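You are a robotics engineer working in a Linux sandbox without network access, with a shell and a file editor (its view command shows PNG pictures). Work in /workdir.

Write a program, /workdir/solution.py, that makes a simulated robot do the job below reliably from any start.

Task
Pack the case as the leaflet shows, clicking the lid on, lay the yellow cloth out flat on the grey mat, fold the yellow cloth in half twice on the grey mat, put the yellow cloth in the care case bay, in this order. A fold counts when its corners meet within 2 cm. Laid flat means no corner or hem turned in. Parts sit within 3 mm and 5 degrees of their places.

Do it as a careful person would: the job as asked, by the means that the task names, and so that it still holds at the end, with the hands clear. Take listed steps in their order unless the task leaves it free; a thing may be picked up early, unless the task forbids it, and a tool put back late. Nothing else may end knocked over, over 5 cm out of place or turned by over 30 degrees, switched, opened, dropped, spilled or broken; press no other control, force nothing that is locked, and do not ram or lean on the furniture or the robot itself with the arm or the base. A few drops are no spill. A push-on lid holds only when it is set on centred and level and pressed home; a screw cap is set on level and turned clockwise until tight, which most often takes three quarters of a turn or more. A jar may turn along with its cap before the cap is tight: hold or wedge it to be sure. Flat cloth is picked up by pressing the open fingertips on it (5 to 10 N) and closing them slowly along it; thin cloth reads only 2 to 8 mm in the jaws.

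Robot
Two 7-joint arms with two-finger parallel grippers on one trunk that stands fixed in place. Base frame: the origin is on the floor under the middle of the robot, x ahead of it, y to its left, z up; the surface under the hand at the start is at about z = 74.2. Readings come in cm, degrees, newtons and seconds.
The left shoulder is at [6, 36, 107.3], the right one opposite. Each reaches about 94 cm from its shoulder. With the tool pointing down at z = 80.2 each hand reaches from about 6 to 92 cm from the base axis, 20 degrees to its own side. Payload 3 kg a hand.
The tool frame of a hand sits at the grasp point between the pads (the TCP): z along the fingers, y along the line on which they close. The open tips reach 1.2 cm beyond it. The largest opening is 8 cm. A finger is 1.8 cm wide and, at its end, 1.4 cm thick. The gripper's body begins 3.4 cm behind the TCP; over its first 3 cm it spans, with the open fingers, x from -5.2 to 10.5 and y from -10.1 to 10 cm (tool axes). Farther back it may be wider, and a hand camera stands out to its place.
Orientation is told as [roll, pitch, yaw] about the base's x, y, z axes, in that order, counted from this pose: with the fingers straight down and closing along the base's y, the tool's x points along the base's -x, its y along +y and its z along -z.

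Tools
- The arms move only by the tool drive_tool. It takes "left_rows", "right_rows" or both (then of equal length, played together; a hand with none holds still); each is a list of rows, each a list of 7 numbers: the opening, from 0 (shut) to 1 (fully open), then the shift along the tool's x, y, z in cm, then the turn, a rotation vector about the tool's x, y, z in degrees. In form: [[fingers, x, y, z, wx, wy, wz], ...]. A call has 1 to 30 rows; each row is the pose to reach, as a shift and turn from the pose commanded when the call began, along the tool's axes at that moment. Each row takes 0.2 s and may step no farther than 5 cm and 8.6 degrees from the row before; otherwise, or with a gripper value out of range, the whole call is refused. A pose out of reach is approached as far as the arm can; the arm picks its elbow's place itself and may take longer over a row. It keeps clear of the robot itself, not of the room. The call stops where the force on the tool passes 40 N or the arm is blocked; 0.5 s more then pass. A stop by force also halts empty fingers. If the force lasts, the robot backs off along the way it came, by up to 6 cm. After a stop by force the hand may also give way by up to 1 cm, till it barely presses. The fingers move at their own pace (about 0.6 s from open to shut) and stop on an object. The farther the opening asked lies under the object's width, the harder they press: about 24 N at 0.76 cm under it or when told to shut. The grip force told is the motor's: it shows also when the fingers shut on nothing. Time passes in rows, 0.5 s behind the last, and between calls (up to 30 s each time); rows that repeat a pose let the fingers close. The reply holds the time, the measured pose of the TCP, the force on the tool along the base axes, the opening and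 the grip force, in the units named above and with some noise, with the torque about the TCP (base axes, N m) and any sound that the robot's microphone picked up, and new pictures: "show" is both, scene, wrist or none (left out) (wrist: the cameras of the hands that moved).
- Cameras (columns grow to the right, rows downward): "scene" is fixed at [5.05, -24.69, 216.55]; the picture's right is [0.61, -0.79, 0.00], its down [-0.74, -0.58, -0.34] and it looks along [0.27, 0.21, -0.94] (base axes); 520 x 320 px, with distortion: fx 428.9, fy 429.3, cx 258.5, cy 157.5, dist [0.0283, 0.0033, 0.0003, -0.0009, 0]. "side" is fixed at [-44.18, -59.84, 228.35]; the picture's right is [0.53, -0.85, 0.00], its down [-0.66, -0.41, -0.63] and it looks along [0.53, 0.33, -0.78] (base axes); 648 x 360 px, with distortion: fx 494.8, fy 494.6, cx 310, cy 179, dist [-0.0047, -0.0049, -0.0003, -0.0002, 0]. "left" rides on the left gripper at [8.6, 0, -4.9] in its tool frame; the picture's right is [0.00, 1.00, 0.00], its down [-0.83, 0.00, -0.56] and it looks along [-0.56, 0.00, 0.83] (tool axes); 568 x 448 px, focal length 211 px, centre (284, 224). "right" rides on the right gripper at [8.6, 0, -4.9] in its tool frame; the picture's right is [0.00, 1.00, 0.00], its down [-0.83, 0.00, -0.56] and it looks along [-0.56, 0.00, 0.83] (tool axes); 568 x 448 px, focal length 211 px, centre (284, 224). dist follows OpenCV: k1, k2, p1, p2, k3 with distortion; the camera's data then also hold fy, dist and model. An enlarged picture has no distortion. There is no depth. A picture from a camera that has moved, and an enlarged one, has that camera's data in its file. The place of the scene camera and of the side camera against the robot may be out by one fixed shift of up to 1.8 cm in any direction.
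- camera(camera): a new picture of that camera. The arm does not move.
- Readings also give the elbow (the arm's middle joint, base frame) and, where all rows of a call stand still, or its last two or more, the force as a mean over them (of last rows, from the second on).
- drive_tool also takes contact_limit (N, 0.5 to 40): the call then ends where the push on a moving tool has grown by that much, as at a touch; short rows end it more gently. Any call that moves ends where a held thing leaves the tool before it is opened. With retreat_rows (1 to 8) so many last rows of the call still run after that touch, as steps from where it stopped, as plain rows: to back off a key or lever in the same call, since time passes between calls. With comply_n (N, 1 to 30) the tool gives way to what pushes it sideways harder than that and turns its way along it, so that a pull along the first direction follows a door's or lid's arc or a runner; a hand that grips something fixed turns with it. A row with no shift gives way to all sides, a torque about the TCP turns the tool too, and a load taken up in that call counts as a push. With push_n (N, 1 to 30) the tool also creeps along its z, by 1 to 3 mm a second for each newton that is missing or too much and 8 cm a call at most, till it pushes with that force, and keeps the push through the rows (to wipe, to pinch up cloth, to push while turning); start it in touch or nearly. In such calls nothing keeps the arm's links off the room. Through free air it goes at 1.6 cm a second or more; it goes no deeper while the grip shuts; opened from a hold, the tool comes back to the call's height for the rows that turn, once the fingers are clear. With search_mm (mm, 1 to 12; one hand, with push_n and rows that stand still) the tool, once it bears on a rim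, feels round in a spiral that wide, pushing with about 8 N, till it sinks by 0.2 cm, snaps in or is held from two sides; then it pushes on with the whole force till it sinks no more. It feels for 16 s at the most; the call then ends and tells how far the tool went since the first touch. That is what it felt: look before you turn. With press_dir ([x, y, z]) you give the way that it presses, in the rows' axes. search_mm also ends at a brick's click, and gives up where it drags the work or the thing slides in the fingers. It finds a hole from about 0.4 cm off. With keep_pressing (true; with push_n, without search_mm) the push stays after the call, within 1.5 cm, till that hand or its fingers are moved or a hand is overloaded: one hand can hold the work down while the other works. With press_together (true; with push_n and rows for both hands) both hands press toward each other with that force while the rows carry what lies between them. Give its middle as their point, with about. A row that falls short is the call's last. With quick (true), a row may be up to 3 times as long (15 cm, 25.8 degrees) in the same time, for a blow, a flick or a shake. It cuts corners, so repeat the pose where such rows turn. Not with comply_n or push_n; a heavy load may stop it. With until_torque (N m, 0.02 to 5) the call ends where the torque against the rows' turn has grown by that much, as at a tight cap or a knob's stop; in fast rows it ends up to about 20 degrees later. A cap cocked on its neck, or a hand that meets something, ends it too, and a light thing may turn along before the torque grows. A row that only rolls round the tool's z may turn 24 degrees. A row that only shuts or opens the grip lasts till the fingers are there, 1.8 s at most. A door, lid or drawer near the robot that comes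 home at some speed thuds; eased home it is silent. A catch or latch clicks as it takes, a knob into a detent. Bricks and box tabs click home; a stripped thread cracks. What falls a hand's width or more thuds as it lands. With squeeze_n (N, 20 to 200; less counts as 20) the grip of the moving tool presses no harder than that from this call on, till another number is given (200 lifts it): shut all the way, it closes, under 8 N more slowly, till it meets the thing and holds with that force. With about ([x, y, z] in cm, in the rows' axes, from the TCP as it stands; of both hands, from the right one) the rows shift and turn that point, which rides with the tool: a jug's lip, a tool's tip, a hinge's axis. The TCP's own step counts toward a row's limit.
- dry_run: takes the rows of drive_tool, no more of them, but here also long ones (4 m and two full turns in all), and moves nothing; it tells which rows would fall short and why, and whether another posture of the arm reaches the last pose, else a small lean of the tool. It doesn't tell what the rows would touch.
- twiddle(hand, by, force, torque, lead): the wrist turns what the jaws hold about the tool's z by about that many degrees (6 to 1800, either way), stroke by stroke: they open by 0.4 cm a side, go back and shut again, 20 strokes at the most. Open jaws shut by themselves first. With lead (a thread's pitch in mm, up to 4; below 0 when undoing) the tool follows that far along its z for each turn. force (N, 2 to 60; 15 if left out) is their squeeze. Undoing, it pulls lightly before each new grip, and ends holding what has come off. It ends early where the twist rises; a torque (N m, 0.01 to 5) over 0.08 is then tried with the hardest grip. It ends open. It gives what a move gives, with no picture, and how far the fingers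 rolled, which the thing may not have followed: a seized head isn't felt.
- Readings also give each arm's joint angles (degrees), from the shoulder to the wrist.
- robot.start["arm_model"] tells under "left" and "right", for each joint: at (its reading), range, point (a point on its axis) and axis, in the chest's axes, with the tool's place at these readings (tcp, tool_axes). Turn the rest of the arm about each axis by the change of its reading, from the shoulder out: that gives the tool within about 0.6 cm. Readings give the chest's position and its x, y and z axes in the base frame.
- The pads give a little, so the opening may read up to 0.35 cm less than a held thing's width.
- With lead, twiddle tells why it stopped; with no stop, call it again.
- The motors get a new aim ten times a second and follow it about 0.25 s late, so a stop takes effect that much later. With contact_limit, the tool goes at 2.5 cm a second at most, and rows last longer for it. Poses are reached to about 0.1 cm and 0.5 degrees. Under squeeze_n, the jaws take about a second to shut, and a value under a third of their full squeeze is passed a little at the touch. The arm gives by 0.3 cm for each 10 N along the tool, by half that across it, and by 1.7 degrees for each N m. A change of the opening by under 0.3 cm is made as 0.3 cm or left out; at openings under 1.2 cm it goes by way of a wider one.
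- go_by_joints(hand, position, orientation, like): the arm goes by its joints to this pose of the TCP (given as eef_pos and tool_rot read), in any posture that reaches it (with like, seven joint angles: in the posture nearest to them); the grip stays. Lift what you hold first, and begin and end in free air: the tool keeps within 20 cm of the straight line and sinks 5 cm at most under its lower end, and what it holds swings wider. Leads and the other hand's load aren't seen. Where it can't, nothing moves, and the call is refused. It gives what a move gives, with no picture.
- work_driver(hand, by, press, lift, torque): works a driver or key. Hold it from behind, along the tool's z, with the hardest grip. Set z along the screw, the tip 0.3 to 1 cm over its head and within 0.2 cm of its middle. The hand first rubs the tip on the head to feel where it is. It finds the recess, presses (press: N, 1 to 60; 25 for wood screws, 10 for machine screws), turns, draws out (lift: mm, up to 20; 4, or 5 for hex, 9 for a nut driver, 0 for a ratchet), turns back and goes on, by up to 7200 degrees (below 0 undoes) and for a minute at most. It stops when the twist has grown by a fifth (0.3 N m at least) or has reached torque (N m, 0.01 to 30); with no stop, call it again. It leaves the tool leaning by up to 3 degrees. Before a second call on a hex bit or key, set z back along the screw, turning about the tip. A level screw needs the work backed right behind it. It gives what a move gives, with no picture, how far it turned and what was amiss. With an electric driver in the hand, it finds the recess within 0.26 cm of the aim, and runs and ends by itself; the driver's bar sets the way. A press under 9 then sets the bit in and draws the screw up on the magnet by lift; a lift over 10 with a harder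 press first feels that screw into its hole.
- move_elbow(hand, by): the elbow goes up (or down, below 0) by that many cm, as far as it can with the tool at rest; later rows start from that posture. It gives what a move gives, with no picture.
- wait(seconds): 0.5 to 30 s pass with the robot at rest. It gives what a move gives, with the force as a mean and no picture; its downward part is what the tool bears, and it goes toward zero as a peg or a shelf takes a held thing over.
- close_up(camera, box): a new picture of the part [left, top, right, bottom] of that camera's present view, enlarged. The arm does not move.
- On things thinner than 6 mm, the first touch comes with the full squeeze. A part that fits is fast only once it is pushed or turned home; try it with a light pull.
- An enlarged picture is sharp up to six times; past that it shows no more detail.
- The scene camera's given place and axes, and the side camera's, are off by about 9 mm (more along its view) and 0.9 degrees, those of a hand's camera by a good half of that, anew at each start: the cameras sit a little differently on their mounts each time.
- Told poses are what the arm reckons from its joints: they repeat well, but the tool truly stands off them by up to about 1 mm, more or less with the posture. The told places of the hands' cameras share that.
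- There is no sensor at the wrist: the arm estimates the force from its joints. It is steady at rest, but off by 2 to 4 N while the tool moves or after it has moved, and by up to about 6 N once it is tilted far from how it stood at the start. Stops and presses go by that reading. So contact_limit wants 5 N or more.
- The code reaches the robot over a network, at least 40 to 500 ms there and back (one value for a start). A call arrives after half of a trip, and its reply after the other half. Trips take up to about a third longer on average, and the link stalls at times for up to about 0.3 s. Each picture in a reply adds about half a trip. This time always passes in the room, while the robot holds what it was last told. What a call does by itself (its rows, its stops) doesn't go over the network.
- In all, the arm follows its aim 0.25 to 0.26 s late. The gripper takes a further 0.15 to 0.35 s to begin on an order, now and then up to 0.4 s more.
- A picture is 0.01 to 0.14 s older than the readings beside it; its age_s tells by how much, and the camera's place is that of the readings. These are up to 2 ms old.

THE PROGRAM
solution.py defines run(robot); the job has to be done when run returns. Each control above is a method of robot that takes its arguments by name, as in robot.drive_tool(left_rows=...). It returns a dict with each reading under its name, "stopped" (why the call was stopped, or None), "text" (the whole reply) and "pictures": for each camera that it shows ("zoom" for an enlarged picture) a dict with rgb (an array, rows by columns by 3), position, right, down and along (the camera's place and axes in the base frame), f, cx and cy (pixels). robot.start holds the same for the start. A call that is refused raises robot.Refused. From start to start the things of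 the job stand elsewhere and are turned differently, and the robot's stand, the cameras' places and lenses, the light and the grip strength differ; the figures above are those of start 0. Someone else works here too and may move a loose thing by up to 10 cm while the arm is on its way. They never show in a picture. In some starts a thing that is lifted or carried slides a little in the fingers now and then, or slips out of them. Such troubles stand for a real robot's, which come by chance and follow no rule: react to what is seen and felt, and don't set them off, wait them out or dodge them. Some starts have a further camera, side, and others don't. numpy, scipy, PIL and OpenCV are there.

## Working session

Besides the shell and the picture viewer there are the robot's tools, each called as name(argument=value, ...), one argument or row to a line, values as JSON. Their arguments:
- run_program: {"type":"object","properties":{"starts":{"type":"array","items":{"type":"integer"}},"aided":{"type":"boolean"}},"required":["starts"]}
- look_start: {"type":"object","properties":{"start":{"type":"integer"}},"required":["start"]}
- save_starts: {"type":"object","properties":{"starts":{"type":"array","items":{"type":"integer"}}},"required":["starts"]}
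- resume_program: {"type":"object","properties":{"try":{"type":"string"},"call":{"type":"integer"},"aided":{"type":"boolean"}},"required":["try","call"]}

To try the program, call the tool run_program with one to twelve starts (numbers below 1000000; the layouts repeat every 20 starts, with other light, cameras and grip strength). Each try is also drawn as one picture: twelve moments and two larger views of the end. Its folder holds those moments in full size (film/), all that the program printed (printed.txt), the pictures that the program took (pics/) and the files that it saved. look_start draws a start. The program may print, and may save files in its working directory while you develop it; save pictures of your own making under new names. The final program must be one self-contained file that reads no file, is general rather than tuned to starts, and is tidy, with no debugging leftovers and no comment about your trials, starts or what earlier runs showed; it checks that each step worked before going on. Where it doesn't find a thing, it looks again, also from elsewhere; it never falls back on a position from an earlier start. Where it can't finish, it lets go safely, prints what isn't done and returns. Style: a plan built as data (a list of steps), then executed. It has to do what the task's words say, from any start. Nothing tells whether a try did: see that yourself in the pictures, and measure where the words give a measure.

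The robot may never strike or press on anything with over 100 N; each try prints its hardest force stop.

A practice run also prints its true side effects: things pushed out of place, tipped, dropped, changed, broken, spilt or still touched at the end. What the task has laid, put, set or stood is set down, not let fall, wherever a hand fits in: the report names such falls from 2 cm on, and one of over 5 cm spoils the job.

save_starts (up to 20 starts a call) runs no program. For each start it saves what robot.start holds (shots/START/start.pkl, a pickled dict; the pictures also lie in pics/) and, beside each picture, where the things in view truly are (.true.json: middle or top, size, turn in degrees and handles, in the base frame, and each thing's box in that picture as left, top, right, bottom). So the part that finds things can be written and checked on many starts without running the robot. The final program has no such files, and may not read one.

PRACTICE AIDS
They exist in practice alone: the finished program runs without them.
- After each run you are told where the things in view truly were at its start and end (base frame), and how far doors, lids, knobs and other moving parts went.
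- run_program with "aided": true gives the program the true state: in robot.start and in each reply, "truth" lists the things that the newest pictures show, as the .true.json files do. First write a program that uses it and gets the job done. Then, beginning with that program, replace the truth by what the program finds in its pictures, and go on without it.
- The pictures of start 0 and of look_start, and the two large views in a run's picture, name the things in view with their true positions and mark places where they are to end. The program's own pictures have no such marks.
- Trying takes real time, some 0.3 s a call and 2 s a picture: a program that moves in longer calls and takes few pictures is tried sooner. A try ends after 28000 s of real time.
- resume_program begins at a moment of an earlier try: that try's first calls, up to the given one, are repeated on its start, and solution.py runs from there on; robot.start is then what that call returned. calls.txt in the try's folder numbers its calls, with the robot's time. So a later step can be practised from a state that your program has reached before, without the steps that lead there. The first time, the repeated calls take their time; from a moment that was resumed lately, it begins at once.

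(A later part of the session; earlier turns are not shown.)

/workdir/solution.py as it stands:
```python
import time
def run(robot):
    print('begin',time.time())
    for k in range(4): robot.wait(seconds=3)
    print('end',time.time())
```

```bash
cd /workdir; grep -n "^SPLAY\|^COVER\|^WIDE\|lead\b\|draper.pinch(touches" runs/098_start57/solution.py | head -12; for s in runs/098_start*; do echo "== $s"; awk '/FLAT/{on=1} on{print} /TROUBLE/{on=0}' $s/log.txt | grep -E 'pinch|laid|hung|excess|TROUBLE' | awk '/laid/{n++} n>=1{print}' | cut -c1-170 | tail -n +2 | head -14; done | head -150
```

```text
2057:SPLAY = {"left": 28.0, "right": 15.0}  # the second fold has the hands so close together that they must lean outward
2058:COVER = {"left": 0.05, "right": 0.1}  # how far the heels of their fingertips then stand within the strip's edges
2112:        if not draper.pinch(touches):
2152:        lead = unit(near_left - far_left)  # the far half comes to lie lowest, and takes the longer way round the fold
2153:        hem, inward = outline.edge((near_left + far_left) / 2 + 0.42 * lead)
2154:        back, across = outline.edge(hem + CLOTH_SIDE / 2 * left_of(lead) + 0.1 * lead)
2164:            if draper.pinch(touches, least={"left": 0.29}):
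== runs/098_start40
 687.3 1303    excess [0.6  0.37] 0.97
 745.9 1423 pinch [('left', 0.42), ('right', 0.19)]
 745.9 1423    pinched [[37.4,5.1,0.1],[38.0,4.6,0.2],[62.7,6.0,0.8],[62.5,6.4,0.9]] 0.43 3.2 {01:0.8,23:0.5}
 752.0 1447    hung [[37.2,9.5,3.2],[37.3,8.4,4.4],[40.0,9.2,4.8],[39.4,9.2,3.8]] 0.1 19.1 {01:1.6,02:3.2,12:2.8,03:2.3,13:2.3,23:1.2}
 756.4 1472    laid [[41.6,9.9,0.1],[42.3,9.3,0.2],[46.0,10.2,0.1],[42.0,8.6,0.1]] 0.24 3.7 {01:0.9,02:4.4,12:3.8,03:1.4,13:0.8,23:4.3}
 772.3 1515    excess [0.77 0.89] 0.92
 772.3 1515 TROUBLE fold the cloth in half again the corners of the cloth do not meet
== runs/098_start41
== runs/098_start42
1276.6 2596    excess [0.73 0.14] 0.98
1332.3 2691 pinch [('left', 0.34), ('right', 0.17)]
1332.3 2691    pinched [[38.0,0.5,0.1],[38.9,0.4,0.4],[63.4,1.8,0.8],[62.9,1.8,0.6]] 0.44 3.3 {01:1.0,23:0.5}
1339.0 2718    hung [[36.9,4.7,3.9],[36.6,4.1,4.8],[39.8,4.3,4.2],[39.2,4.1,4.2]] 0.11 19.1 {01:1.1,02:2.9,12:3.3,03:2.4,13:2.7,23:0.6}
1343.7 2738    laid [[42.5,5.3,0.1],[43.0,4.9,0.7],[44.9,5.2,0.1],[42.9,4.0,0.1]] 0.26 3.6 {01:0.9,02:2.4,12:2.0,03:1.4,13:1.1,23:2.3}
1364.6 2782    excess [0.6 0.1] 0.98
1373.5 2791    excess [0.6 0.1] 0.97
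1390.6 2833 pinch [('right', 0.17)]
1390.6 2833    pinched [[42.2,5.3,0.3],[43.0,5.1,0.8],[43.9,5.4,0.1],[42.4,4.3,0.1]] 0.26 2.8 {01:1.0,02:1.7,12:1.2,03:1.0,13:1.2,23:1.9}
1397.9 2845    excess [0.6 0.2] 0.96
1415.1 2885 pinch [('right', 0.2)]
1415.1 2885    pinched [[40.0,5.4,0.4],[41.1,5.2,0.8],[41.9,5.5,0.1],[40.2,4.3,0.1]] 0.26 2.6 {01:1.2,02:1.9,12:1.1,03:1.2,13:1.5,23:2.1}
1422.3 2896    excess [0.8 0.2] 0.95
1439.0 2937 pinch [('right', 0.2)]
== runs/098_start43
 916.0 2135    excess [0.32 0.23] 0.99
 963.3 2249 pinch [('left', 0.27), ('right', 0.2)]
 963.3 2249    pinched [[73.1,11.7,0.4],[48.1,10.4,0.2],[47.5,10.9,0.1],[72.8,11.9,0.1]] 0.44 3.9 {12:0.8,03:0.5}
1022.9 2375 pinch [('left', 0.47), ('right', 0.2)]
1022.9 2375    pinched [[72.9,11.6,0.5],[48.2,9.7,0.2],[47.9,10.7,0.1],[72.6,11.8,0.1]] 0.45 3.7 {12:1.0,03:0.5}
1029.3 2395    hung [[47.7,14.5,4.7],[45.3,12.2,4.5],[44.3,14.1,3.9],[46.5,15.6,4.7]] 0.11 19.4 {01:3.3,02:3.5,12:2.2,03:1.6,13:3.6,23:2.8}
1033.7 2411    laid [[52.2,14.2,0.1],[50.2,13.3,0.2],[50.1,14.9,0.6],[51.0,14.8,0.5]] 0.24 4.0 {01:2.2,02:2.3,12:1.7,03:1.4,13:1.7,23:0.9}
1048.6 2433    excess [ 0.6  -0.17] 0.95
1056.0 2438    excess [ 0.5  -0.17] 0.95
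1071.0 2469 pinch [('right', 0.31)]
1071.0 2469    pinched [[52.4,13.1,0.1],[51.6,12.1,0.4],[51.0,13.5,0.7],[51.4,13.5,0.6]] 0.22 3.5 {01:1.3,02:1.6,12:1.6,03:1.2,13:1.4,23:0.4}
1096.8 2580    excess [0.25 0.  ] 0.92
== runs/098_start44
 891.6 1668    excess [1.24 0.46] 0.96
 953.9 1786 pinch [('left', 0.0), ('right', 0.16)]
 953.9 1786    pinched [[63.7,-4.1,0.5],[63.1,-3.8,0.5],[35.5,-7.6,0.2],[37.1,-7.2,0.4]] 0.47 3.2 {01:0.7,23:1.7}
1016.4 1920 pinch [('left', 0.27), ('right', 0.16)]
1016.4 1920    pinched [[61.9,-3.0,0.2],[60.9,-3.0,0.2],[36.3,-7.3,0.3],[38.3,-6.9,0.4]] 0.43 3.9 {01:1.0,23:2.0}
1026.2 1939 TROUBLE fold the cloth in half again the strip could not be pinched
== runs/098_start46
1075.8 1801    excess [0.68 0.1 ] 0.98
1138.9 1918 pinch [('left', 0.3), ('right', 0.17)]
1138.9 1918    pinched [[43.2,10.7,0.1],[43.7,9.7,0.2],[67.9,11.8,1.9],[66.5,10.7,1.1]] 0.45 3.1 {01:1.1,23:2.0}
1145.3 1937    hung [[41.8,15.8,3.9],[42.3,13.2,5.2],[45.1,14.2,4.4],[44.6,13.8,5.3]] 0.12 19.0 {01:2.9,02:3.7,12:3.1,03:3.7,13:2.4,23:1.1}
1149.8 1953    laid [[47.4,15.8,0.1],[48.8,13.4,0.5],[49.1,14.1,0.1],[49.2,13.1,0.3]] 0.24 3.4 {01:2.8,02:2.4,12:0.9,03:3.3,13:0.5,23:1.0}
1165.4 1981    excess [0.85 0.01] 0.94
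1173.1 1990    excess [0.9  0.02] 0.94
1189.4 2037 pinch [('right', 0.17)]
1189.4 2037    pinched [[47.4,15.9,0.1],[48.7,14.1,0.5],[48.6,14.9,0.1],[49.1,13.8,0.2]] 0.26 2.5 {01:2.3,02:1.6,12:0.9,03:2.7,13:0.6,23:1.2}
1196.4 2046    excess [0.43 0.11] 0.94
1212.4 2087 pinch [('right', 0.26)]
1212.4 2087    pinched [[46.7,16.1,0.1],[47.9,14.3,0.5],[48.0,15.1,0.1],[48.4,13.9,0.2]] 0.23 3.7 {01:2.2,02:1.6,12:0.9,03:2.8,13:0.7,23:1.3}
1238.6 2198    excess [0.26 1.36] 0.94
== runs/098_start48
 940.6 2247    excess [0.65 0.17] 0.98
 992.2 2358 pinch [('left', 0.53), ('right', 0.0)]
 992.2 2358    pinched [[33.4,-2.8,0.2],[33.5,-3.4,0.1],[58.7,-2.3,0.1],[58.7,-2.6,0.3]] 0.48 2.7 {01:0.6,23:0.4}
1051.2 2451 pinch [('left', 0.59), ('right', 0.26)]
1051.2 2451    pinched [[33.4,-3.6,0.2],[33.9,-3.7,0.1],[58.8,-3.9,0.1],[59.1,-4.7,0.3]] 0.46 3.0 {01:0.5,23:0.9}
1057.0 2472    hung [[34.5,-0.1,4.2],[34.6,-0.5,4.0],[35.9,0.3,3.9],[37.8,0.0,4.4]] 0.07 18.9 {01:0.5,02:1.5,12:1.5,03:3.3,13:3.3,23:2.0}
1061.3 2491    laid [[40.6,0.2,0.4],[40.6,-0.1,0.3],[40.8,0.1,0.2],[41.7,0.0,0.1]] 0.24 3.3 {01:0.3,02:0.3,12:0.3,03:1.2,13:1.1,23:0.9}
1076.8 2522    excess [0.39 0.41] 0.98
1084.1 2533    excess [0.35 0.4 ] 0.97
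1098.7 2576 pinch [('right', 0.46)]
1098.7 2576    pinched [[40.9,0.3,0.4],[41.0,0.0,0.3],[41.4,0.5,0.2],[42.4,0.4,0.1]] 0.24 2.8 {01:0.3,02:0.6,12:0.6,03:1.5,13:1.5,23:1.0}
1124.2 2686    excess [0.36 0.31] 0.99
== runs/098_start51
 863.8 1710    excess [0.47 0.17] 0.98
 929.1 1882 pinch [('left', 0.35), ('right', 0.0)]
 929.1 1882    pinched [[57.2,-4.8,0.1],[56.4,-5.6,0.7],[32.5,-7.7,0.1],[32.9,-7.9,0.1]] 0.48 2.7 {01:1.3,23:0.4}
1006.9 2043 pinch [('left', 0.29), ('right', 0.24)]
1006.9 2043    pinched [[58.0,-5.7,0.1],[56.7,-7.4,0.7],[32.8,-10.2,0.1],[33.4,-9.8,0.1]] 0.44 3.7 {01:2.2,23:0.7}
1028.8 2123 TROUBLE fold the cloth in half again the strip could not be pinched
== runs/098_start52
1126.2 2296    excess [0.77 0.34] 0.96
1197.2 2383 pinch [('left', 0.17), ('right', 0.17)]
1197.2 2383    pinched [[43.3,-10.7,0.3],[68.5,-8.6,0.2],[68.2,-6.9,0.1],[42.8,-10.4,0.4]] 0.45 3.1 {12:1.7,03:0.6}
1280.9 2533 pinch [('left', 0.42), ('right', 0.2)]
1280.9 2533    pinched [[43.3,-10.3,0.4],[68.2,-9.2,0.2],[68.1,-7.3,0.2],[43.5,-10.2,0.4]] 0.44 3.4 {12:1.9,03:0.2}
1287.6 2555    hung [[41.3,-7.7,4.6],[42.2,-6.4,4.8],[42.1,-4.0,3.8],[40.4,-6.1,4.1]] 0.12 19.0 {01:1.6,02:3.9,12:2.6,03:1.9,13:2.0,23:2.7}
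1292.6 2576    laid [[47.4,-7.7,0.4],[49.5,-4.9,0.2],[47.6,-4.6,0.1],[47.3,-5.5,0.6]] 0.23 4.6 {01:3.5,02:3.1,12:1.9,03:2.2,13:2.3,23:1.1}
1308.7 2609    excess [ 0.72 -0.23] 0.91
1308.7 2609 TROUBLE fold the cloth in half again the corners of the cloth do not meet
== runs/098_start57
 755.1 1403    excess [0.89 0.18] 0.97
 830.3 1548 pinch [('left', 0.39), ('right', 0.2)]
 830.3 1548    pinched [[48.7,-9.1,0.1],[49.0,-9.3,0.2],[74.0,-8.7,0.3],[73.3,-8.8,0.1]] 0.45 3.1 {01:0.4,23:0.7}
 837.5 1578    hung [[45.0,-5.9,3.8],[45.5,-5.6,4.9],[46.5,-5.4,4.1],[46.5,-5.6,4.0]] 0.09 19.0 {01:1.2,02:1.6,12:1.3,03:1.5,13:1.3,23:0.2}
 842.3 1600    laid [[50.5,-5.5,0.1],[51.3,-5.1,0.1],[53.0,-4.8,0.1],[51.0,-5.7,0.1]] 0.26 3.3 {01:0.9,02:2.6,12:1.7,03:0.5,13:0.7,23:2.2}
 860.1 1644    excess [0.83 0.28] 0.95
 869.5 1654    excess [0.77 0.21] 0.95
 887.8 1700 pinch [('right', 0.2)]
 887.8 1700    pinched [[49.9,-6.0,0.4],[50.7,-5.7,0.4],[51.8,-5.1,0.1],[50.0,-6.3,0.3]] 0.25 2.8 {01:0.9,02:2.1,12:1.3,03:0.3,13:0.9,23:2.2}
 895.7 1713    excess [0.88 0.29] 0.92
 914.6 1762 pinch [('right', 0.23)]
 914.6 1762    pinched [[48.2,-7.1,0.4],[49.5,-6.6,0.3],[50.1,-6.0,0.1],[48.3,-7.4,0.3]] 0.24 3.4 {01:1.4,02:2.2,12:0.9,03:0.3,13:1.4,23:2.3}
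 944.6 1890    excess [-0.07  0.83] 0.85
 944.6 1890 TROUBLE put the cloth in the bay the corners of the cloth do not meet
== runs/098_start65
 699.9 1315    excess [0.57 0.18] 0.97
 777.0 1454 pinch [('left', 0.36), ('right', 0.16)]
 777.0 1454    pinched [[73.5,7.3,0.1],[48.3,4.6,0.1],[47.9,4.7,0.1],[73.4,6.5,0.2]] 0.44 3.2 {12:0.4,03:0.8}
 784.0 1481    hung [[45.7,10.5,3.6],[45.2,7.5,4.2],[43.5,6.7,4.6],[45.7,9.8,4.4]] 0.11 19.1 {01:3.1,02:4.5,12:1.9,03:1.1,13:2.4,23:3.8}
 788.7 1503    laid [[50.5,10.2,0.2],[50.5,7.7,0.2],[50.2,7.8,0.2],[51.8,10.4,0.2]] 0.25 3.5 {01:2.5,02:2.4,12:0.3,03:1.3,13:3.0,23:3.1}
 805.8 1546    excess [0.4  1.73] 0.87
 805.8 1546 TROUBLE fold the cloth in half again the corners of the cloth do not meet
== runs/098_start78
 770.2 1544    excess [0.78 0.16] 0.96
 836.2 1686 pinch [('left', 0.28), ('right', 0.18)]
 836.2 1686    pinched [[52.5,5.2,0.1],[53.1,4.9,0.2],[78.5,6.2,0.5],[77.8,6.7,0.5]] 0.46 3.5 {01:0.7,23:0.9}
 913.0 1861 pinch [('left', 0.4), ('right', 0.4)]
 913.0 1861    pinched [[53.0,5.1,0.1],[53.4,4.3,0.2],[78.4,4.8,0.3],[77.8,6.2,0.9]] 0.41 4.1 {01:0.9,23:1.6}
 919.7 1893    hung [[45.1,9.5,3.7],[45.2,9.2,4.7],[47.4,7.6,4.2],[47.7,8.8,4.7]] 0.08 19.1 {01:1.0,02:3.0,12:2.8,03:2.9,13:2.5,23:1.3}
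 924.7 1914    laid [[50.1,8.9,0.1],[50.9,8.6,0.3],[52.5,7.2,0.1],[51.0,7.4,0.0]] 0.23 3.9 {01:0.9,02:2.9,12:2.1,03:1.8,13:1.2,23:1.5}
 944.3 1952    excess [0.73 0.06] 0.96
 951.7 1959    excess [0.67 0.07] 0.95
 966.5 2002 pinch [('right', 0.2)]
 966.5 2002    pinched [[49.8,8.7,0.2],[51.0,8.5,0.4],[51.6,7.1,0.1],[50.2,7.0,0.1]] 0.24 3.3 {01:1.2,02:2.4,12:1.6,03:1.7,13:1.7,23:1.4}
 973.3 2014    excess [ 1.06 -0.01] 0.91
 973.3 2014 TROUBLE put the cloth in the bay the corners of the cloth do not meet
```

```bash
cd /workdir; grep -v "   look" runs/103_start68/log.txt | cut -c1-200 | head -150
```

```text
  13.1   15     STOP stopped in row 17 (right hand): the force on the tool passed its limit at 40 N (the readings are from after th None
  49.4   58 DONE find the mat and calibrate the cameras
  63.0   73 case Frame(origin=array([ 43.04, -46.07]), yaw=0.2249989388069764) 2.0 err [ 0.04 -0.07]
  63.0   73 DONE find the case
  71.0   82 survey red lid [42.56 18.58] 0.8
  71.0   83 survey wax tin [33.76  7.56] 0.73
  71.0   84 survey polish bottle [39.19 32.96] 0.7
  71.0   85 survey rouge stick [29.23 17.12] 0.71
  71.0   86 survey wax brush [47.76 32.82] 0.66
  71.0   86 DONE find the parts
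  83.3   96 sight wax tin [33.64  7.43] 0.71 0.96 err [0.04 0.03]
  93.3  108 gripped wax tin 4.86 [ 0.01  0.01 -0.03  0.2  -0.1  -0.2 ] [0. 0. 0.] ('true', array([ 0.05, -0.03, -0.01]), {'tilt': 0})
 106.1  127 held wax tin ('true', array([ 0.09,  0.01, -0.01]), {'tilt': 1})
 106.1  128 case Frame(origin=array([ 43.  , -46.11]), yaw=0.4093848749232194) 0 err [-0.   -0.11]
 116.1  143 lowered [ 0.03 -0.07 -0.01  0.09 -0.1  -0.1 ] [-0.3  0.8  0.5]
 119.7  148 sight wax tin [ 52.91 -44.08] 0.63 0.96 err [0.01 0.02]
 119.7  148 seated wax tin [-0.04 -0.08]
 119.7  148 DONE pack the wax tin
 125.3  155 sight red lid [42.59 18.56] 0.79 1.0 err [-0.01  0.06]
 131.5  162 gripped red lid 5.31 [-0.02 -0.05 -0.05 -0.1   0.   -0.1 ] [0. 0. 0.] ('true', array([-0.03, -0.01, -0.08]), {'tilt': 0})
 145.6  184 held red lid ('true', array([ 0.08,  0.04, -0.04]), {'tilt': 0})
 145.6  185 case Frame(origin=array([ 43.01, -46.13]), yaw=0.2984127927554425) 0 err [ 0.11 -0.13]
 155.8  202 lowered [ 0.02  0.01  0.07  0.   -0.2  -0.2 ] [-0.6 -0.8  1. ]
 158.2  207     heard: snap ['heard']
 158.2  207 pushed [ 0.07 -0.01 -0.07  0.   -0.5  -0.3 ] [-1.7 -1.3 12.8]
 169.3  221 pressed 0.0 [-9.   0.8 29.9] ['snap']
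 171.0  225 sight red lid [ 53.09 -44.03] 0.55 0.97 err [0.09 0.07]
 171.0  225 seated red lid [0.11 0.02]
 171.0  225 DONE pack the red lid
 174.5  229 sight polish bottle [39.25 32.87] 0.68 0.87 err [0.05 0.07]
 181.6  237 gripped polish bottle 3.33 [ 0.02  0.   -0.04  0.1   0.2  -0.1 ] [0. 0. 0.] ('true', array([ 0.06,  0.03, -0.07]), {'tilt': 0})
 188.5  246     STOP stopped in row 6 (left hand): the held thing left the tool; the commanded pose is now the measured one None
 191.6  249 SLID polish bottle 2.05 [np.float64(8.099999999999993)] ('true', array([0.  , 0.03, 2.15]), {'tilt': 0})
 198.2  261 held polish bottle ('true', array([0.  , 0.  , 2.21]), {'tilt': 0})
 212.6  282 sight polish bottle [34.04  0.55] 0.67 0.88 err [0.04 0.05]
 220.8  289 gripped polish bottle 3.3 [ 0.04  0.02 -0.02  0.1  -0.3  -0.3 ] [0. 0. 0.] ('true', array([ 0.09, -0.06, -0.05]), {'tilt': 1})
 232.5  307 held polish bottle ('true', array([ 0.16, -0.03, -0.03]), {'tilt': 0})
 232.5  308 case Frame(origin=array([ 43.03, -46.11]), yaw=0.3739884315341868) 0 err [ 0.13 -0.11]
 238.8  316 lowered [ 0.05  0.01 -0.05  0.03  0.1   0.  ] [-0.6 -0.8  0.7]
 242.5  320 sight polish bottle [ 52.93 -37.44] 0.75 0.86 err [0.03 0.06]
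 242.5  320 seated polish bottle [-0.02  0.02]
 242.5  320 DONE pack the polish bottle
 248.0  324 sight rouge stick [29.23 17.15] 0.76 0.9 err [0.13 0.05]
 253.5  328 gripped rouge stick 2.21 [-0.04 -0.01  0.06  0.   -0.1   0.1 ] [0. 0. 0.] ('true', array([ 0.09, -0.04,  0.03]), {'tilt': 0})
 258.7  333     STOP stopped in row 13 (right hand): the held thing left the tool; the commanded pose is now the measured one None
 260.1  334 LOST rouge stick [36.61 -1.99 81.39  0.   -0.1   0.1 ] ('true', array([2.32, 1.08, 3.64]), {'tilt': 90})
 272.2  342 survey rouge stick [34.35 -0.46] 0.41
 272.2  343    lying [34.27 -2.93] 90.0 0.76
 275.3  345 lying rouge stick [34.29 -3.26] 90.0 0.65 [34.3 -0.9 75.4]
 283.4  349 gripped rouge stick 2.21 [0.04 0.01 0.   0.4  0.   0.1 ] [90.  0.  0.] ('true', array([-2.35, -0.09, -1.83]), {'tilt': 90})
 288.8  353     STOP stopped in row 14 (right hand): the held thing left the tool; the commanded pose is now the measured one None
 290.2  354 LOST rouge stick [ 44.81 -17.95  77.64 171.6    0.     0.1 ] ('true', array([-4.67, -2.09, -0.11]), {'tilt': 90})
 299.5  360 survey rouge stick [ 40.03 -13.46] 0.36
 299.5  361    lying [ 42.67 -15.95] 155.0 0.77
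 303.2  363 lying rouge stick [ 42.57 -16.13] 155.0 0.69 [ 40.5 -15.2  75.4]
 310.7  367 gripped rouge stick 2.18 [ 0.02 -0.03 -0.03 -0.2  -0.2  -0.2 ] [-25.   0.   0.] ('true', array([ 2.3 , -0.02, -1.87]), {'tilt': 90})
 315.1  371 held rouge stick ('true', array([ 2.36, -0.03, -1.95]), {'tilt': 90})
 324.1  377 lying rouge stick [ 45.9  -19.14] 180.0 0.71 [ 43.6 -19.3  75.4]
 337.7  385 gripped rouge stick 2.18 [ 0.03 -0.04  0.07 -0.   -0.3   0.1 ] [180. -20.   0.] ('true', array([-1.98,  0.02, -0.99]), {'tilt': 90})
 341.4  388     STOP row 13 (row 13: joint 6 at its end (1 is at the shoulder); short by 0.0 cm and 8.0 degrees) None
 343.1  390     STOP row 4 (row 4: joint 6 at its end (1 is at the shoulder); short by 0.3 cm and 0.0 degrees) None
 356.1  402 sight rouge stick [ 45.11 -19.03] 0.59 0.47 err [-1.99  0.07]
 365.9  414 survey rouge stick [ 47.54 -19.31] 0.44
 365.9  414    lying [ 49.74 -18.8 ] 180.0 0.75
 369.1  419 lying rouge stick [ 49.4  -19.09] 180.0 0.7 [ 47.1 -19.1  75.4]
 378.4  430 gripped rouge stick 2.18 [-0.01  0.    0.01  0.2   0.    0.  ] [0. 0. 0.] ('true', array([ 2.29, -0.  , -1.82]), {'tilt': 90})
 382.2  437 held rouge stick ('true', array([ 2.29,  0.02, -1.85]), {'tilt': 90})
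 391.2  452 lying rouge stick [ 45.9  -19.46] 180.0 0.72 [ 43.6 -19.5  75.3]
 404.6  467 gripped rouge stick 2.18 [ 0.01 -0.02  0.07 -0.1   0.    0.1 ] [180. -20.   0.] ('true', array([-1.97,  0.02, -1.01]), {'tilt': 90})
 408.6  475     STOP row 13 (row 13: joint 6 at its end (1 is at the shoulder); short by 0.1 cm and 8.0 degrees) None
 410.2  477     STOP row 4 (row 4: joint 6 at its end (1 is at the shoulder); short by 0.3 cm and 0.0 degrees) None
 422.9  490 sight rouge stick [ 46.59 -19.4 ] 0.58 0.45 err [-0.51  0.1 ]
 432.7  502 survey rouge stick [ 47.54 -19.63] 0.45
 432.7  502    lying [ 49.79 -19.21] 180.0 0.74
 435.8  506 lying rouge stick [ 49.42 -19.46] 180.0 0.7 [ 47.1 -19.5  75.4]
 438.1  508 untwist None [-81.4, -40.0, 107.4, 139.4, 60.4, 45.2, -20.3]
 451.1  521 gripped rouge stick 2.18 [ 0.   -0.04  0.    0.    0.    0.1 ] [0. 0. 0.] ('true', array([ 2.32, -0.  , -1.83]), {'tilt': 90})
 455.1  527 held rouge stick ('true', array([ 2.4 ,  0.02, -1.85]), {'tilt': 90})
 464.1  536 lying rouge stick [ 45.85 -19.45] 180.0 0.69 [ 43.5 -19.5  75.3]
 477.8  547 gripped rouge stick 2.18 [-0.01 -0.01  0.05 -0.3   0.3   0.1 ] [180. -20.   0.] ('true', array([-2.04,  0.05, -1.12]), {'tilt': 90})
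 480.9  551     STOP stopped in row 8 (right hand): the held thing left the tool; the commanded pose is now the measured one None
 482.3  553 LOST rouge stick [ 45.94 -19.55  81.06 180.3    1.3   -0.2 ] ('true', array([-2.17, -0.04,  3.26]), {'tilt': 90})
 491.5  564 survey rouge stick [ 44.31 -19.69] 0.41
 491.5  564    lying [ 46.44 -19.2 ] 180.0 0.78
 494.5  567 lying rouge stick [ 46.11 -19.46] 180.0 0.71 [ 43.9 -19.5  75.4]
 509.5  589 gripped rouge stick 2.18 [ 0.05 -0.   -0.05 -0.    0.    0.1 ] [180. -20.   0.] ('true', array([-1.96,  0.04, -1.14]), {'tilt': 90})
 513.6  600     STOP row 13 (row 13: joint 6 at its end (1 is at the shoulder); short by 0.1 cm and 8.0 degrees) None
 515.8  605     STOP row 7 (row 7: joint 6 at its end (1 is at the shoulder); short by 0.3 cm and 0.0 degrees) None
 529.0  620 sight rouge stick [ 46.81 -19.33] 0.59 0.46 err [-0.49  0.17]
 538.7  632 survey rouge stick [ 47.75 -19.62] 0.44
 538.7  633    lying [ 49.98 -19.11] 180.0 0.76
 541.8  636 lying rouge stick [ 49.64 -19.42] 180.0 0.72 [ 47.3 -19.5  75.4]
 550.1  647 gripped rouge stick 2.18 [ 0.03 -0.02 -0.01  0.    0.1  -0.2 ] [0. 0. 0.] ('true', array([ 2.37,  0.04, -1.84]), {'tilt': 90})
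 554.0  655 held rouge stick ('true', array([ 2.38, -0.02, -1.86]), {'tilt': 90})
 562.7  669 lying rouge stick [ 45.89 -19.21] 180.0 0.68 [ 43.5 -19.4  75.4]
 576.2  679 gripped rouge stick 2.18 [ 0.04  0.01  0.03 -0.1   0.   -0.1 ] [180. -20.   0.] ('true', array([-2.1 ,  0.11, -1.  ]), {'tilt': 90})
 579.8  684     STOP row 13 (row 13: joint 6 at its end (1 is at the shoulder); short by 0.0 cm and 8.0 degrees) None
 581.9  687     STOP row 6 (row 6: joint 6 at its end (1 is at the shoulder); short by 0.3 cm and 0.0 degrees) None
 594.8  698 sight rouge stick [ 46.5  -19.24] 0.62 0.51 err [-0.5   0.26]
 604.6  705 survey rouge stick [ 47.86 -19.61] 0.41
 604.6  705    lying [ 49.66 -19.17] 180.0 0.78
 607.7  708 lying rouge stick [ 49.32 -19.42] 180.0 0.72 [ 47.  -19.5  75.4]
 615.4  713 gripped rouge stick 2.18 [-0.01 -0.    0.06 -0.1  -0.1   0.1 ] [0. 0. 0.] ('true', array([ 2.31,  0.01, -1.77]), {'tilt': 90})
 619.5  716 held rouge stick ('true', array([ 2.32, -0.  , -1.84]), {'tilt': 90})
 628.4  724 lying rouge stick [ 45.9  -19.34] 180.0 0.68 [ 43.6 -19.4  75.4]
 643.9  732 gripped rouge stick 2.18 [-0.07  0.    0.02  0.2  -0.2  -0.1 ] [180. -20.   0.] ('true', array([-1.91, -0.05, -1.07]), {'tilt': 90})
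 647.5  735     STOP row 13 (row 13: joint 6 at its end (1 is at the shoulder); short by 0.0 cm and 8.0 degrees) None
 649.2  737     STOP row 4 (row 4: joint 6 at its end (1 is at the shoulder); short by 0.3 cm and 0.0 degrees) None
 662.0  745 sight rouge stick [ 46.62 -19.23] 0.59 0.49 err [-0.58  0.17]
 671.7  751 survey rouge stick [ 47.88 -19.44] 0.42
 671.7  752    lying [ 49.81 -19.11] 180.0 0.73
 674.9  755 lying rouge stick [ 49.47 -19.29] 180.0 0.69 [ 47.2 -19.4  75.4]
 682.9  762 gripped rouge stick 2.18 [ 0.   -0.01  0.04  0.    0.    0.2 ] [0. 0. 0.] ('true', array([ 2.27, -0.  , -1.79]), {'tilt': 90})
 686.8  767 held rouge stick ('true', array([ 2.31, -0.04, -1.84]), {'tilt': 90})
 695.7  779 lying rouge stick [ 45.91 -19.44] 180.0 0.7 [ 43.7 -19.5  75.3]
 711.0  799 gripped rouge stick 2.21 [ 0.01  0.06 -0.02 -0.1   0.3   0.3 ] [180. -20.   0.] ('true', array([-2.02,  0.02, -1.1 ]), {'tilt': 90})
 715.0  808     STOP row 13 (row 13: joint 6 at its end (1 is at the shoulder); short by 0.1 cm and 8.0 degrees) None
 717.1  812     STOP row 6 (row 6: joint 6 at its end (1 is at the shoulder); short by 0.3 cm and 0.0 degrees) None
 730.0  826 sight rouge stick [ 45.15 -19.49] 0.59 0.47 err [-1.95  0.01]
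 739.7  837 survey rouge stick [ 47.89 -19.56] 0.43
 739.7  837    lying [ 49.84 -19.12] 180.0 0.75
 739.7  837 TROUBLE pack the rouge stick the rouge stick could not be picked up
```

```bash
cd /workdir; grep -H -A4 "\[180. -20\|\[-180. *-20\| -20\. *0\.\] ('true'" runs/*/log.txt | grep -v "   look" | grep -v 103_start68 | cut -c1-190 | head -60; grep -H "^ *[0-9.]* *[0-9]* lying " runs/*/log.txt | grep -v 103_start68 | cut -c1-150 | head -40
```

```text
runs/014_start13/log.txt: 258.9  387 gripped polish bottle 3.27 [-0.02 -0.    0.04  0.    0.4   0.1 ] [174. -20.   0.] ('true', array([-1.8 ,  0.09, -0.92]), {'tilt': 90})
runs/014_start13/log.txt- 279.6  418 sight polish bottle [ 51.21 -14.93] 0.74 0.82 err [ 0.01 -0.03]
runs/014_start13/log.txt- 287.8  428 gripped polish bottle 3.3 [-0.03  0.02 -0.02  0.1   0.1   0.1 ] [0. 0. 0.] ('true', array([-0.02,  0.01, -0.03]), {'tilt': 0})
runs/014_start13/log.txt- 293.5  436 held polish bottle ('true', array([ 0.01, -0.07,  0.  ]), {'tilt': 0})
--
runs/014_start13/log.txt: 381.9  560 gripped rouge stick 0.0 [ 0.02 -0.04 -0.02  0.2  -0.1   0.1 ] [180. -20.   0.] ('true', array([-0.46,  5.01, -1.72]), {'tilt': 90})
runs/014_start13/log.txt- 383.5  562 blocked [ 50.93 -14.49  75.82 180.2  -20.1    0.1 ] [ 50.91 -14.45  75.84 180.   -20.     0.  ] [0.3 0.4 1.7]
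runs/014_start13/log.txt- 392.9  573 survey rouge stick [ 50.84 -19.85] 0.45
--
runs/014_start13/log.txt: 434.3  629 gripped rouge stick 2.17 [ 0.09 -0.04  0.01  0.   -0.4   0.  ] [180. -20.   0.] ('true', array([-2.15,  0.02, -0.96]), {'tilt': 90})
runs/014_start13/log.txt- 439.0  638     STOP right hand out of reach, approached as far as the arm can
runs/014_start13/log.txt- 445.4  648     STOP right hand out of reach, approached as far as the arm can
runs/014_start13/log.txt- 446.5  649     STOP right hand out of reach, approached as far as the arm can
runs/014_start13/log.txt- 446.5  649 untwist right hand out of reach, approached as far as the arm can [-44.4, -94.1, 120.2, 143.8, 139.3, 25.9, -207.3]
--
runs/014_start8/log.txt: 268.0  419 gripped polish bottle 3.31 [ 0.01  0.05  0.01  0.    0.1  -0.1 ] [168. -20.   0.] ('true', array([-1.72,  0.13, -1.04]), {'tilt': 90})
runs/014_start8/log.txt- 277.7  438     STOP right hand out of reach, approached as far as the arm can
runs/014_start8/log.txt- 279.0  440     STOP right hand out of reach, approached as far as the arm can
runs/014_start8/log.txt- 279.0  440 untwist right hand out of reach, approached as far as the arm can [-43.3, -96.3, 131.0, 140.0, 151.6, 0.7, -204.6]
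runs/014_start8/log.txt- 279.7  441     STOP right hand out of reach, approached as far as the arm can
--
runs/014_start8/log.txt: 383.0  594 gripped rouge stick 2.2 [ 0.    0.09  0.02  0.1  -0.4   0.1 ] [180. -20.   0.] ('true', array([-2.09,  0.06, -1.15]), {'tilt': 90})
runs/014_start8/log.txt- 404.3  625 sight rouge stick [ 46.5  -19.89] 0.86 0.93 err [ 0.1  -0.09]
runs/014_start8/log.txt- 408.7  630 gripped rouge stick 2.2 [-0.05 -0.02 -0.01  0.   -0.2  -0.1 ] [0. 0. 0.] ('true', array([ 0.06,  0.01, -0.08]), {'tilt': 1})
runs/014_start8/log.txt- 415.4  642 held rouge stick ('true', array([ 0.04, -0.01, -0.04]), {'tilt': 1})
--
runs/014_start9/log.txt: 250.7  376 gripped polish bottle 3.28 [-0.04  0.   -0.01  0.2   0.1   0.  ] [174. -20.   0.] ('true', array([-1.82,  0.03, -0.96]), {'tilt': 90})
runs/014_start9/log.txt- 270.2  405 sight polish bottle [ 51.45 -14.51] 0.63 0.76 err [ 0.05 -0.01]
runs/014_start9/log.txt- 275.9  411 gripped polish bottle 3.29 [ 0.03 -0.03  0.01  0.1   0.2  -0.1 ] [0. 0. 0.] ('true', array([0.07, 0.04, 0.  ]), {'tilt': 0})
runs/014_start9/log.txt- 281.1  421 held polish bottle ('true', array([ 0.08, -0.02,  0.02]), {'tilt': 1})
--
runs/014_start9/log.txt: 362.3  549 gripped rouge stick 2.16 [ 0.05  0.03  0.05 -0.1   0.    0.1 ] [180. -20.   0.] ('true', array([-2.2 ,  0.08, -0.92]), {'tilt': 90})
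runs/014_start9/log.txt- 383.2  577 sight rouge stick [ 51.93 -12.96] 0.68 0.82 err [0.03 0.04]
runs/014_start9/log.txt- 388.3  584 gripped rouge stick 2.18 [-0.06 -0.   -0.04  0.   -0.1   0.2 ] [0. 0. 0.] ('true', array([ 0.07, -0.05, -0.05]), {'tilt': 1})
runs/014_start9/log.txt- 395.3  597 held rouge stick ('true', array([ 0.11, -0.03, -0.04]), {'tilt': 1})
--
runs/066_start4/log.txt: 239.3  310 gripped polish bottle 0.0 [0.03 0.03 0.   0.   0.1  0.  ] [175. -20.   0.] ('true', array([ 4.33,  3.07, -3.23]), {'tilt': 90})
runs/066_start4/log.txt- 240.9  311 blocked [ 51.08 -19.74  75.89 175.   -19.9    0.  ] [ 51.05 -19.77  75.89 175.   -20.     0.  ] [ 0.9  1.9 -0.2]
runs/066_start4/log.txt- 249.1  322 survey polish bottle [ 56.6  -22.53] 0.28
--
runs/066_start4/log.txt: 288.0  364 gripped polish bottle 3.32 [-0.03 -0.06  0.02  0.1   0.2   0.2 ] [175. -20.   0.] ('true', array([-1.82,  0.02, -0.99]), {'tilt': 90})
runs/066_start4/log.txt- 292.5  370     STOP right hand out of reach, approached as far as the arm can row 15 (row 15: joint 2, 7 at its end (1 is at the shoulder); short by 0.2 cm and 4.0 d
runs/066_start4/log.txt- 299.6  377     STOP right hand out of reach, approached as far as the arm can row 5 (row 5: the arm would meet the robot's body; short by 1.0 cm and 0.0 degrees)
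runs/066_start4/log.txt- 306.6  382 untwist None [-76.1, -75.0, 94.1, 134.7, 81.8, 76.6, -29.1]
--
runs/083_start37/log.txt: 250.8  382 gripped rouge stick 2.18 [-0.04 -0.05 -0.01  0.2   0.    0.1 ] [180. -20.   0.] ('true', array([-2.15,  0.14, -1.1 ]), {'tilt': 90})
runs/083_start37/log.txt- 271.3  409 sight rouge stick [ 61.68 -24.36] 0.6 0.86 err [-0.02  0.04]
runs/083_start37/log.txt- 275.5  414 gripped rouge stick 2.21 [ 0.04 -0.01 -0.02  0.1  -0.3   0.  ] [0. 0. 0.] ('true', array([ 0.03, -0.03, -0.12]), {'tilt': 0})
runs/083_start37/log.txt- 279.2  420     STOP stopped in row 9 (right hand): the held thing left the tool; the commanded pose is now the measured one None
--
runs/098_start46/log.txt: 388.1  537 gripped rouge stick 2.15 [ 0.04 -0.04 -0.02 -0.2  -0.2   0.  ] [180. -20.   0.] ('true', array([-2.05,  0.11, -1.07]), {'tilt': 90})
runs/098_start46/log.txt- 389.8  539     STOP stopped in row 6 (right hand): the held thing left the tool; the commanded pose is now the measured one None
runs/098_start46/log.txt- 391.1  540 LOST rouge stick [ 56.    -4.64  81.12 180.1  -10.4    0.2 ] ('true', array([ 1.23, -0.06,  3.24]), {'tilt': 90})
--
runs/098_start46/log.txt: 417.2  570 gripped rouge stick 2.18 [-0.07  0.01  0.05  0.3   0.2  -0.1 ] [180. -20.   0.] ('true', array([-1.9 ,  0.08, -1.07]), {'tilt': 90})
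runs/098_start46/log.txt- 438.3  597 sight rouge stick [59.06 -4.51] 0.8 0.9 err [-0.04  0.09]
runs/098_start46/log.txt- 443.5  603 gripped rouge stick 2.18 [-0.   -0.01  0.   -0.2  -0.1   0.3 ] [0. 0. 0.] ('true', array([-0.04, -0.09, -0.04]), {'tilt': 0})
runs/098_start46/log.txt- 453.8  618 held rouge stick ('true', array([-0.02, -0.03,  0.29]), {'tilt': 0})
--
--
runs/014_start13/log.txt: 211.4  342 lying polish bottle [43.17 -8.94] 6.0 0.38 [44.9 -8.8 75.9]
runs/014_start13/log.txt: 245.2  372 lying polish bottle [ 51.06 -14.71] 174.0 0.33 [ 49.2 -14.4  75.9]
runs/014_start13/log.txt: 337.4  497 lying rouge stick [45.86 -8.35] 72.0 0.64 [46.5 -6.1 75.4]
runs/014_start13/log.txt: 367.7  544 lying rouge stick [ 50.91 -14.45] 180.0 0.54 [ 48.6 -14.7  75.4]
runs/014_start13/log.txt: 396.0  577 lying rouge stick [ 52.69 -19.99] 168.0 0.56 [ 50.3 -19.5  75.4]
runs/014_start13/log.txt: 416.9  609 lying rouge stick [ 50.91 -14.44] 180.0 0.59 [ 48.5 -14.6  75.4]
runs/014_start8/log.txt: 217.4  359 lying polish bottle [ 39.69 -13.52] 306.0 0.39 [ 40.7 -14.9  75.9]
runs/014_start8/log.txt: 256.2  404 lying polish bottle [ 46.  -19.9] 168.0 0.27 [ 44.2 -19.5  75.9]
runs/014_start8/log.txt: 343.1  539 lying rouge stick [ 38.33 -13.78] 0.0 0.62 [ 40.7 -13.7  75.4]
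runs/014_start8/log.txt: 370.6  579 lying rouge stick [ 45.88 -19.62] 180.0 0.58 [ 43.5 -19.6  75.4]
runs/014_start9/log.txt: 209.8  342 lying polish bottle [43.39 -8.55] 6.0 0.32 [45.  -8.6 75.9]
runs/014_start9/log.txt: 238.5  364 lying polish bottle [ 51.38 -14.57] 174.0 0.28 [ 49.4 -14.4  75.9]
runs/014_start9/log.txt: 324.7  495 lying rouge stick [46.14 -8.46] 72.0 0.65 [46.8 -6.2 75.4]
runs/014_start9/log.txt: 350.6  534 lying rouge stick [ 51.31 -12.85] 180.0 0.44 [ 48.9 -13.2  75.4]
runs/066_start4/log.txt: 201.1  268 lying polish bottle [44.9  0.6] 95.0 0.35 [44.8  2.5 75.9]
runs/066_start4/log.txt: 227.5  297 lying polish bottle [ 51.05 -19.77] 175.0 0.42 [ 49.2 -19.5  75.9]
runs/066_start4/log.txt: 253.4  329 lying polish bottle [ 55.98 -25.05] 110.0 0.44 [ 55.4 -23.2  75.9]
runs/066_start4/log.txt: 275.9  355 lying polish bottle [ 51.06 -19.88] 175.0 0.43 [ 49.1 -19.6  75.9]
runs/083_start37/log.txt: 212.8  331 lying rouge stick [ 55.65 -30.27] 90.0 0.58 [ 55.8 -28.1  75.4]
runs/083_start37/log.txt: 238.9  369 lying rouge stick [ 61.09 -24.3 ] 180.0 0.64 [ 58.7 -24.7  75.4]
runs/098_start46/log.txt: 347.5  490 lying rouge stick [ 48.04 -15.41] 90.0 0.63 [ 48.1 -13.1  75.4]
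runs/098_start46/log.txt: 375.6  525 lying rouge stick [55.93 -4.56] 180.0 0.71 [53.6 -4.7 75.4]
runs/098_start46/log.txt: 402.5  554 lying rouge stick [58.49 -4.42] 180.0 0.71 [56.2 -4.6 75.4]
```

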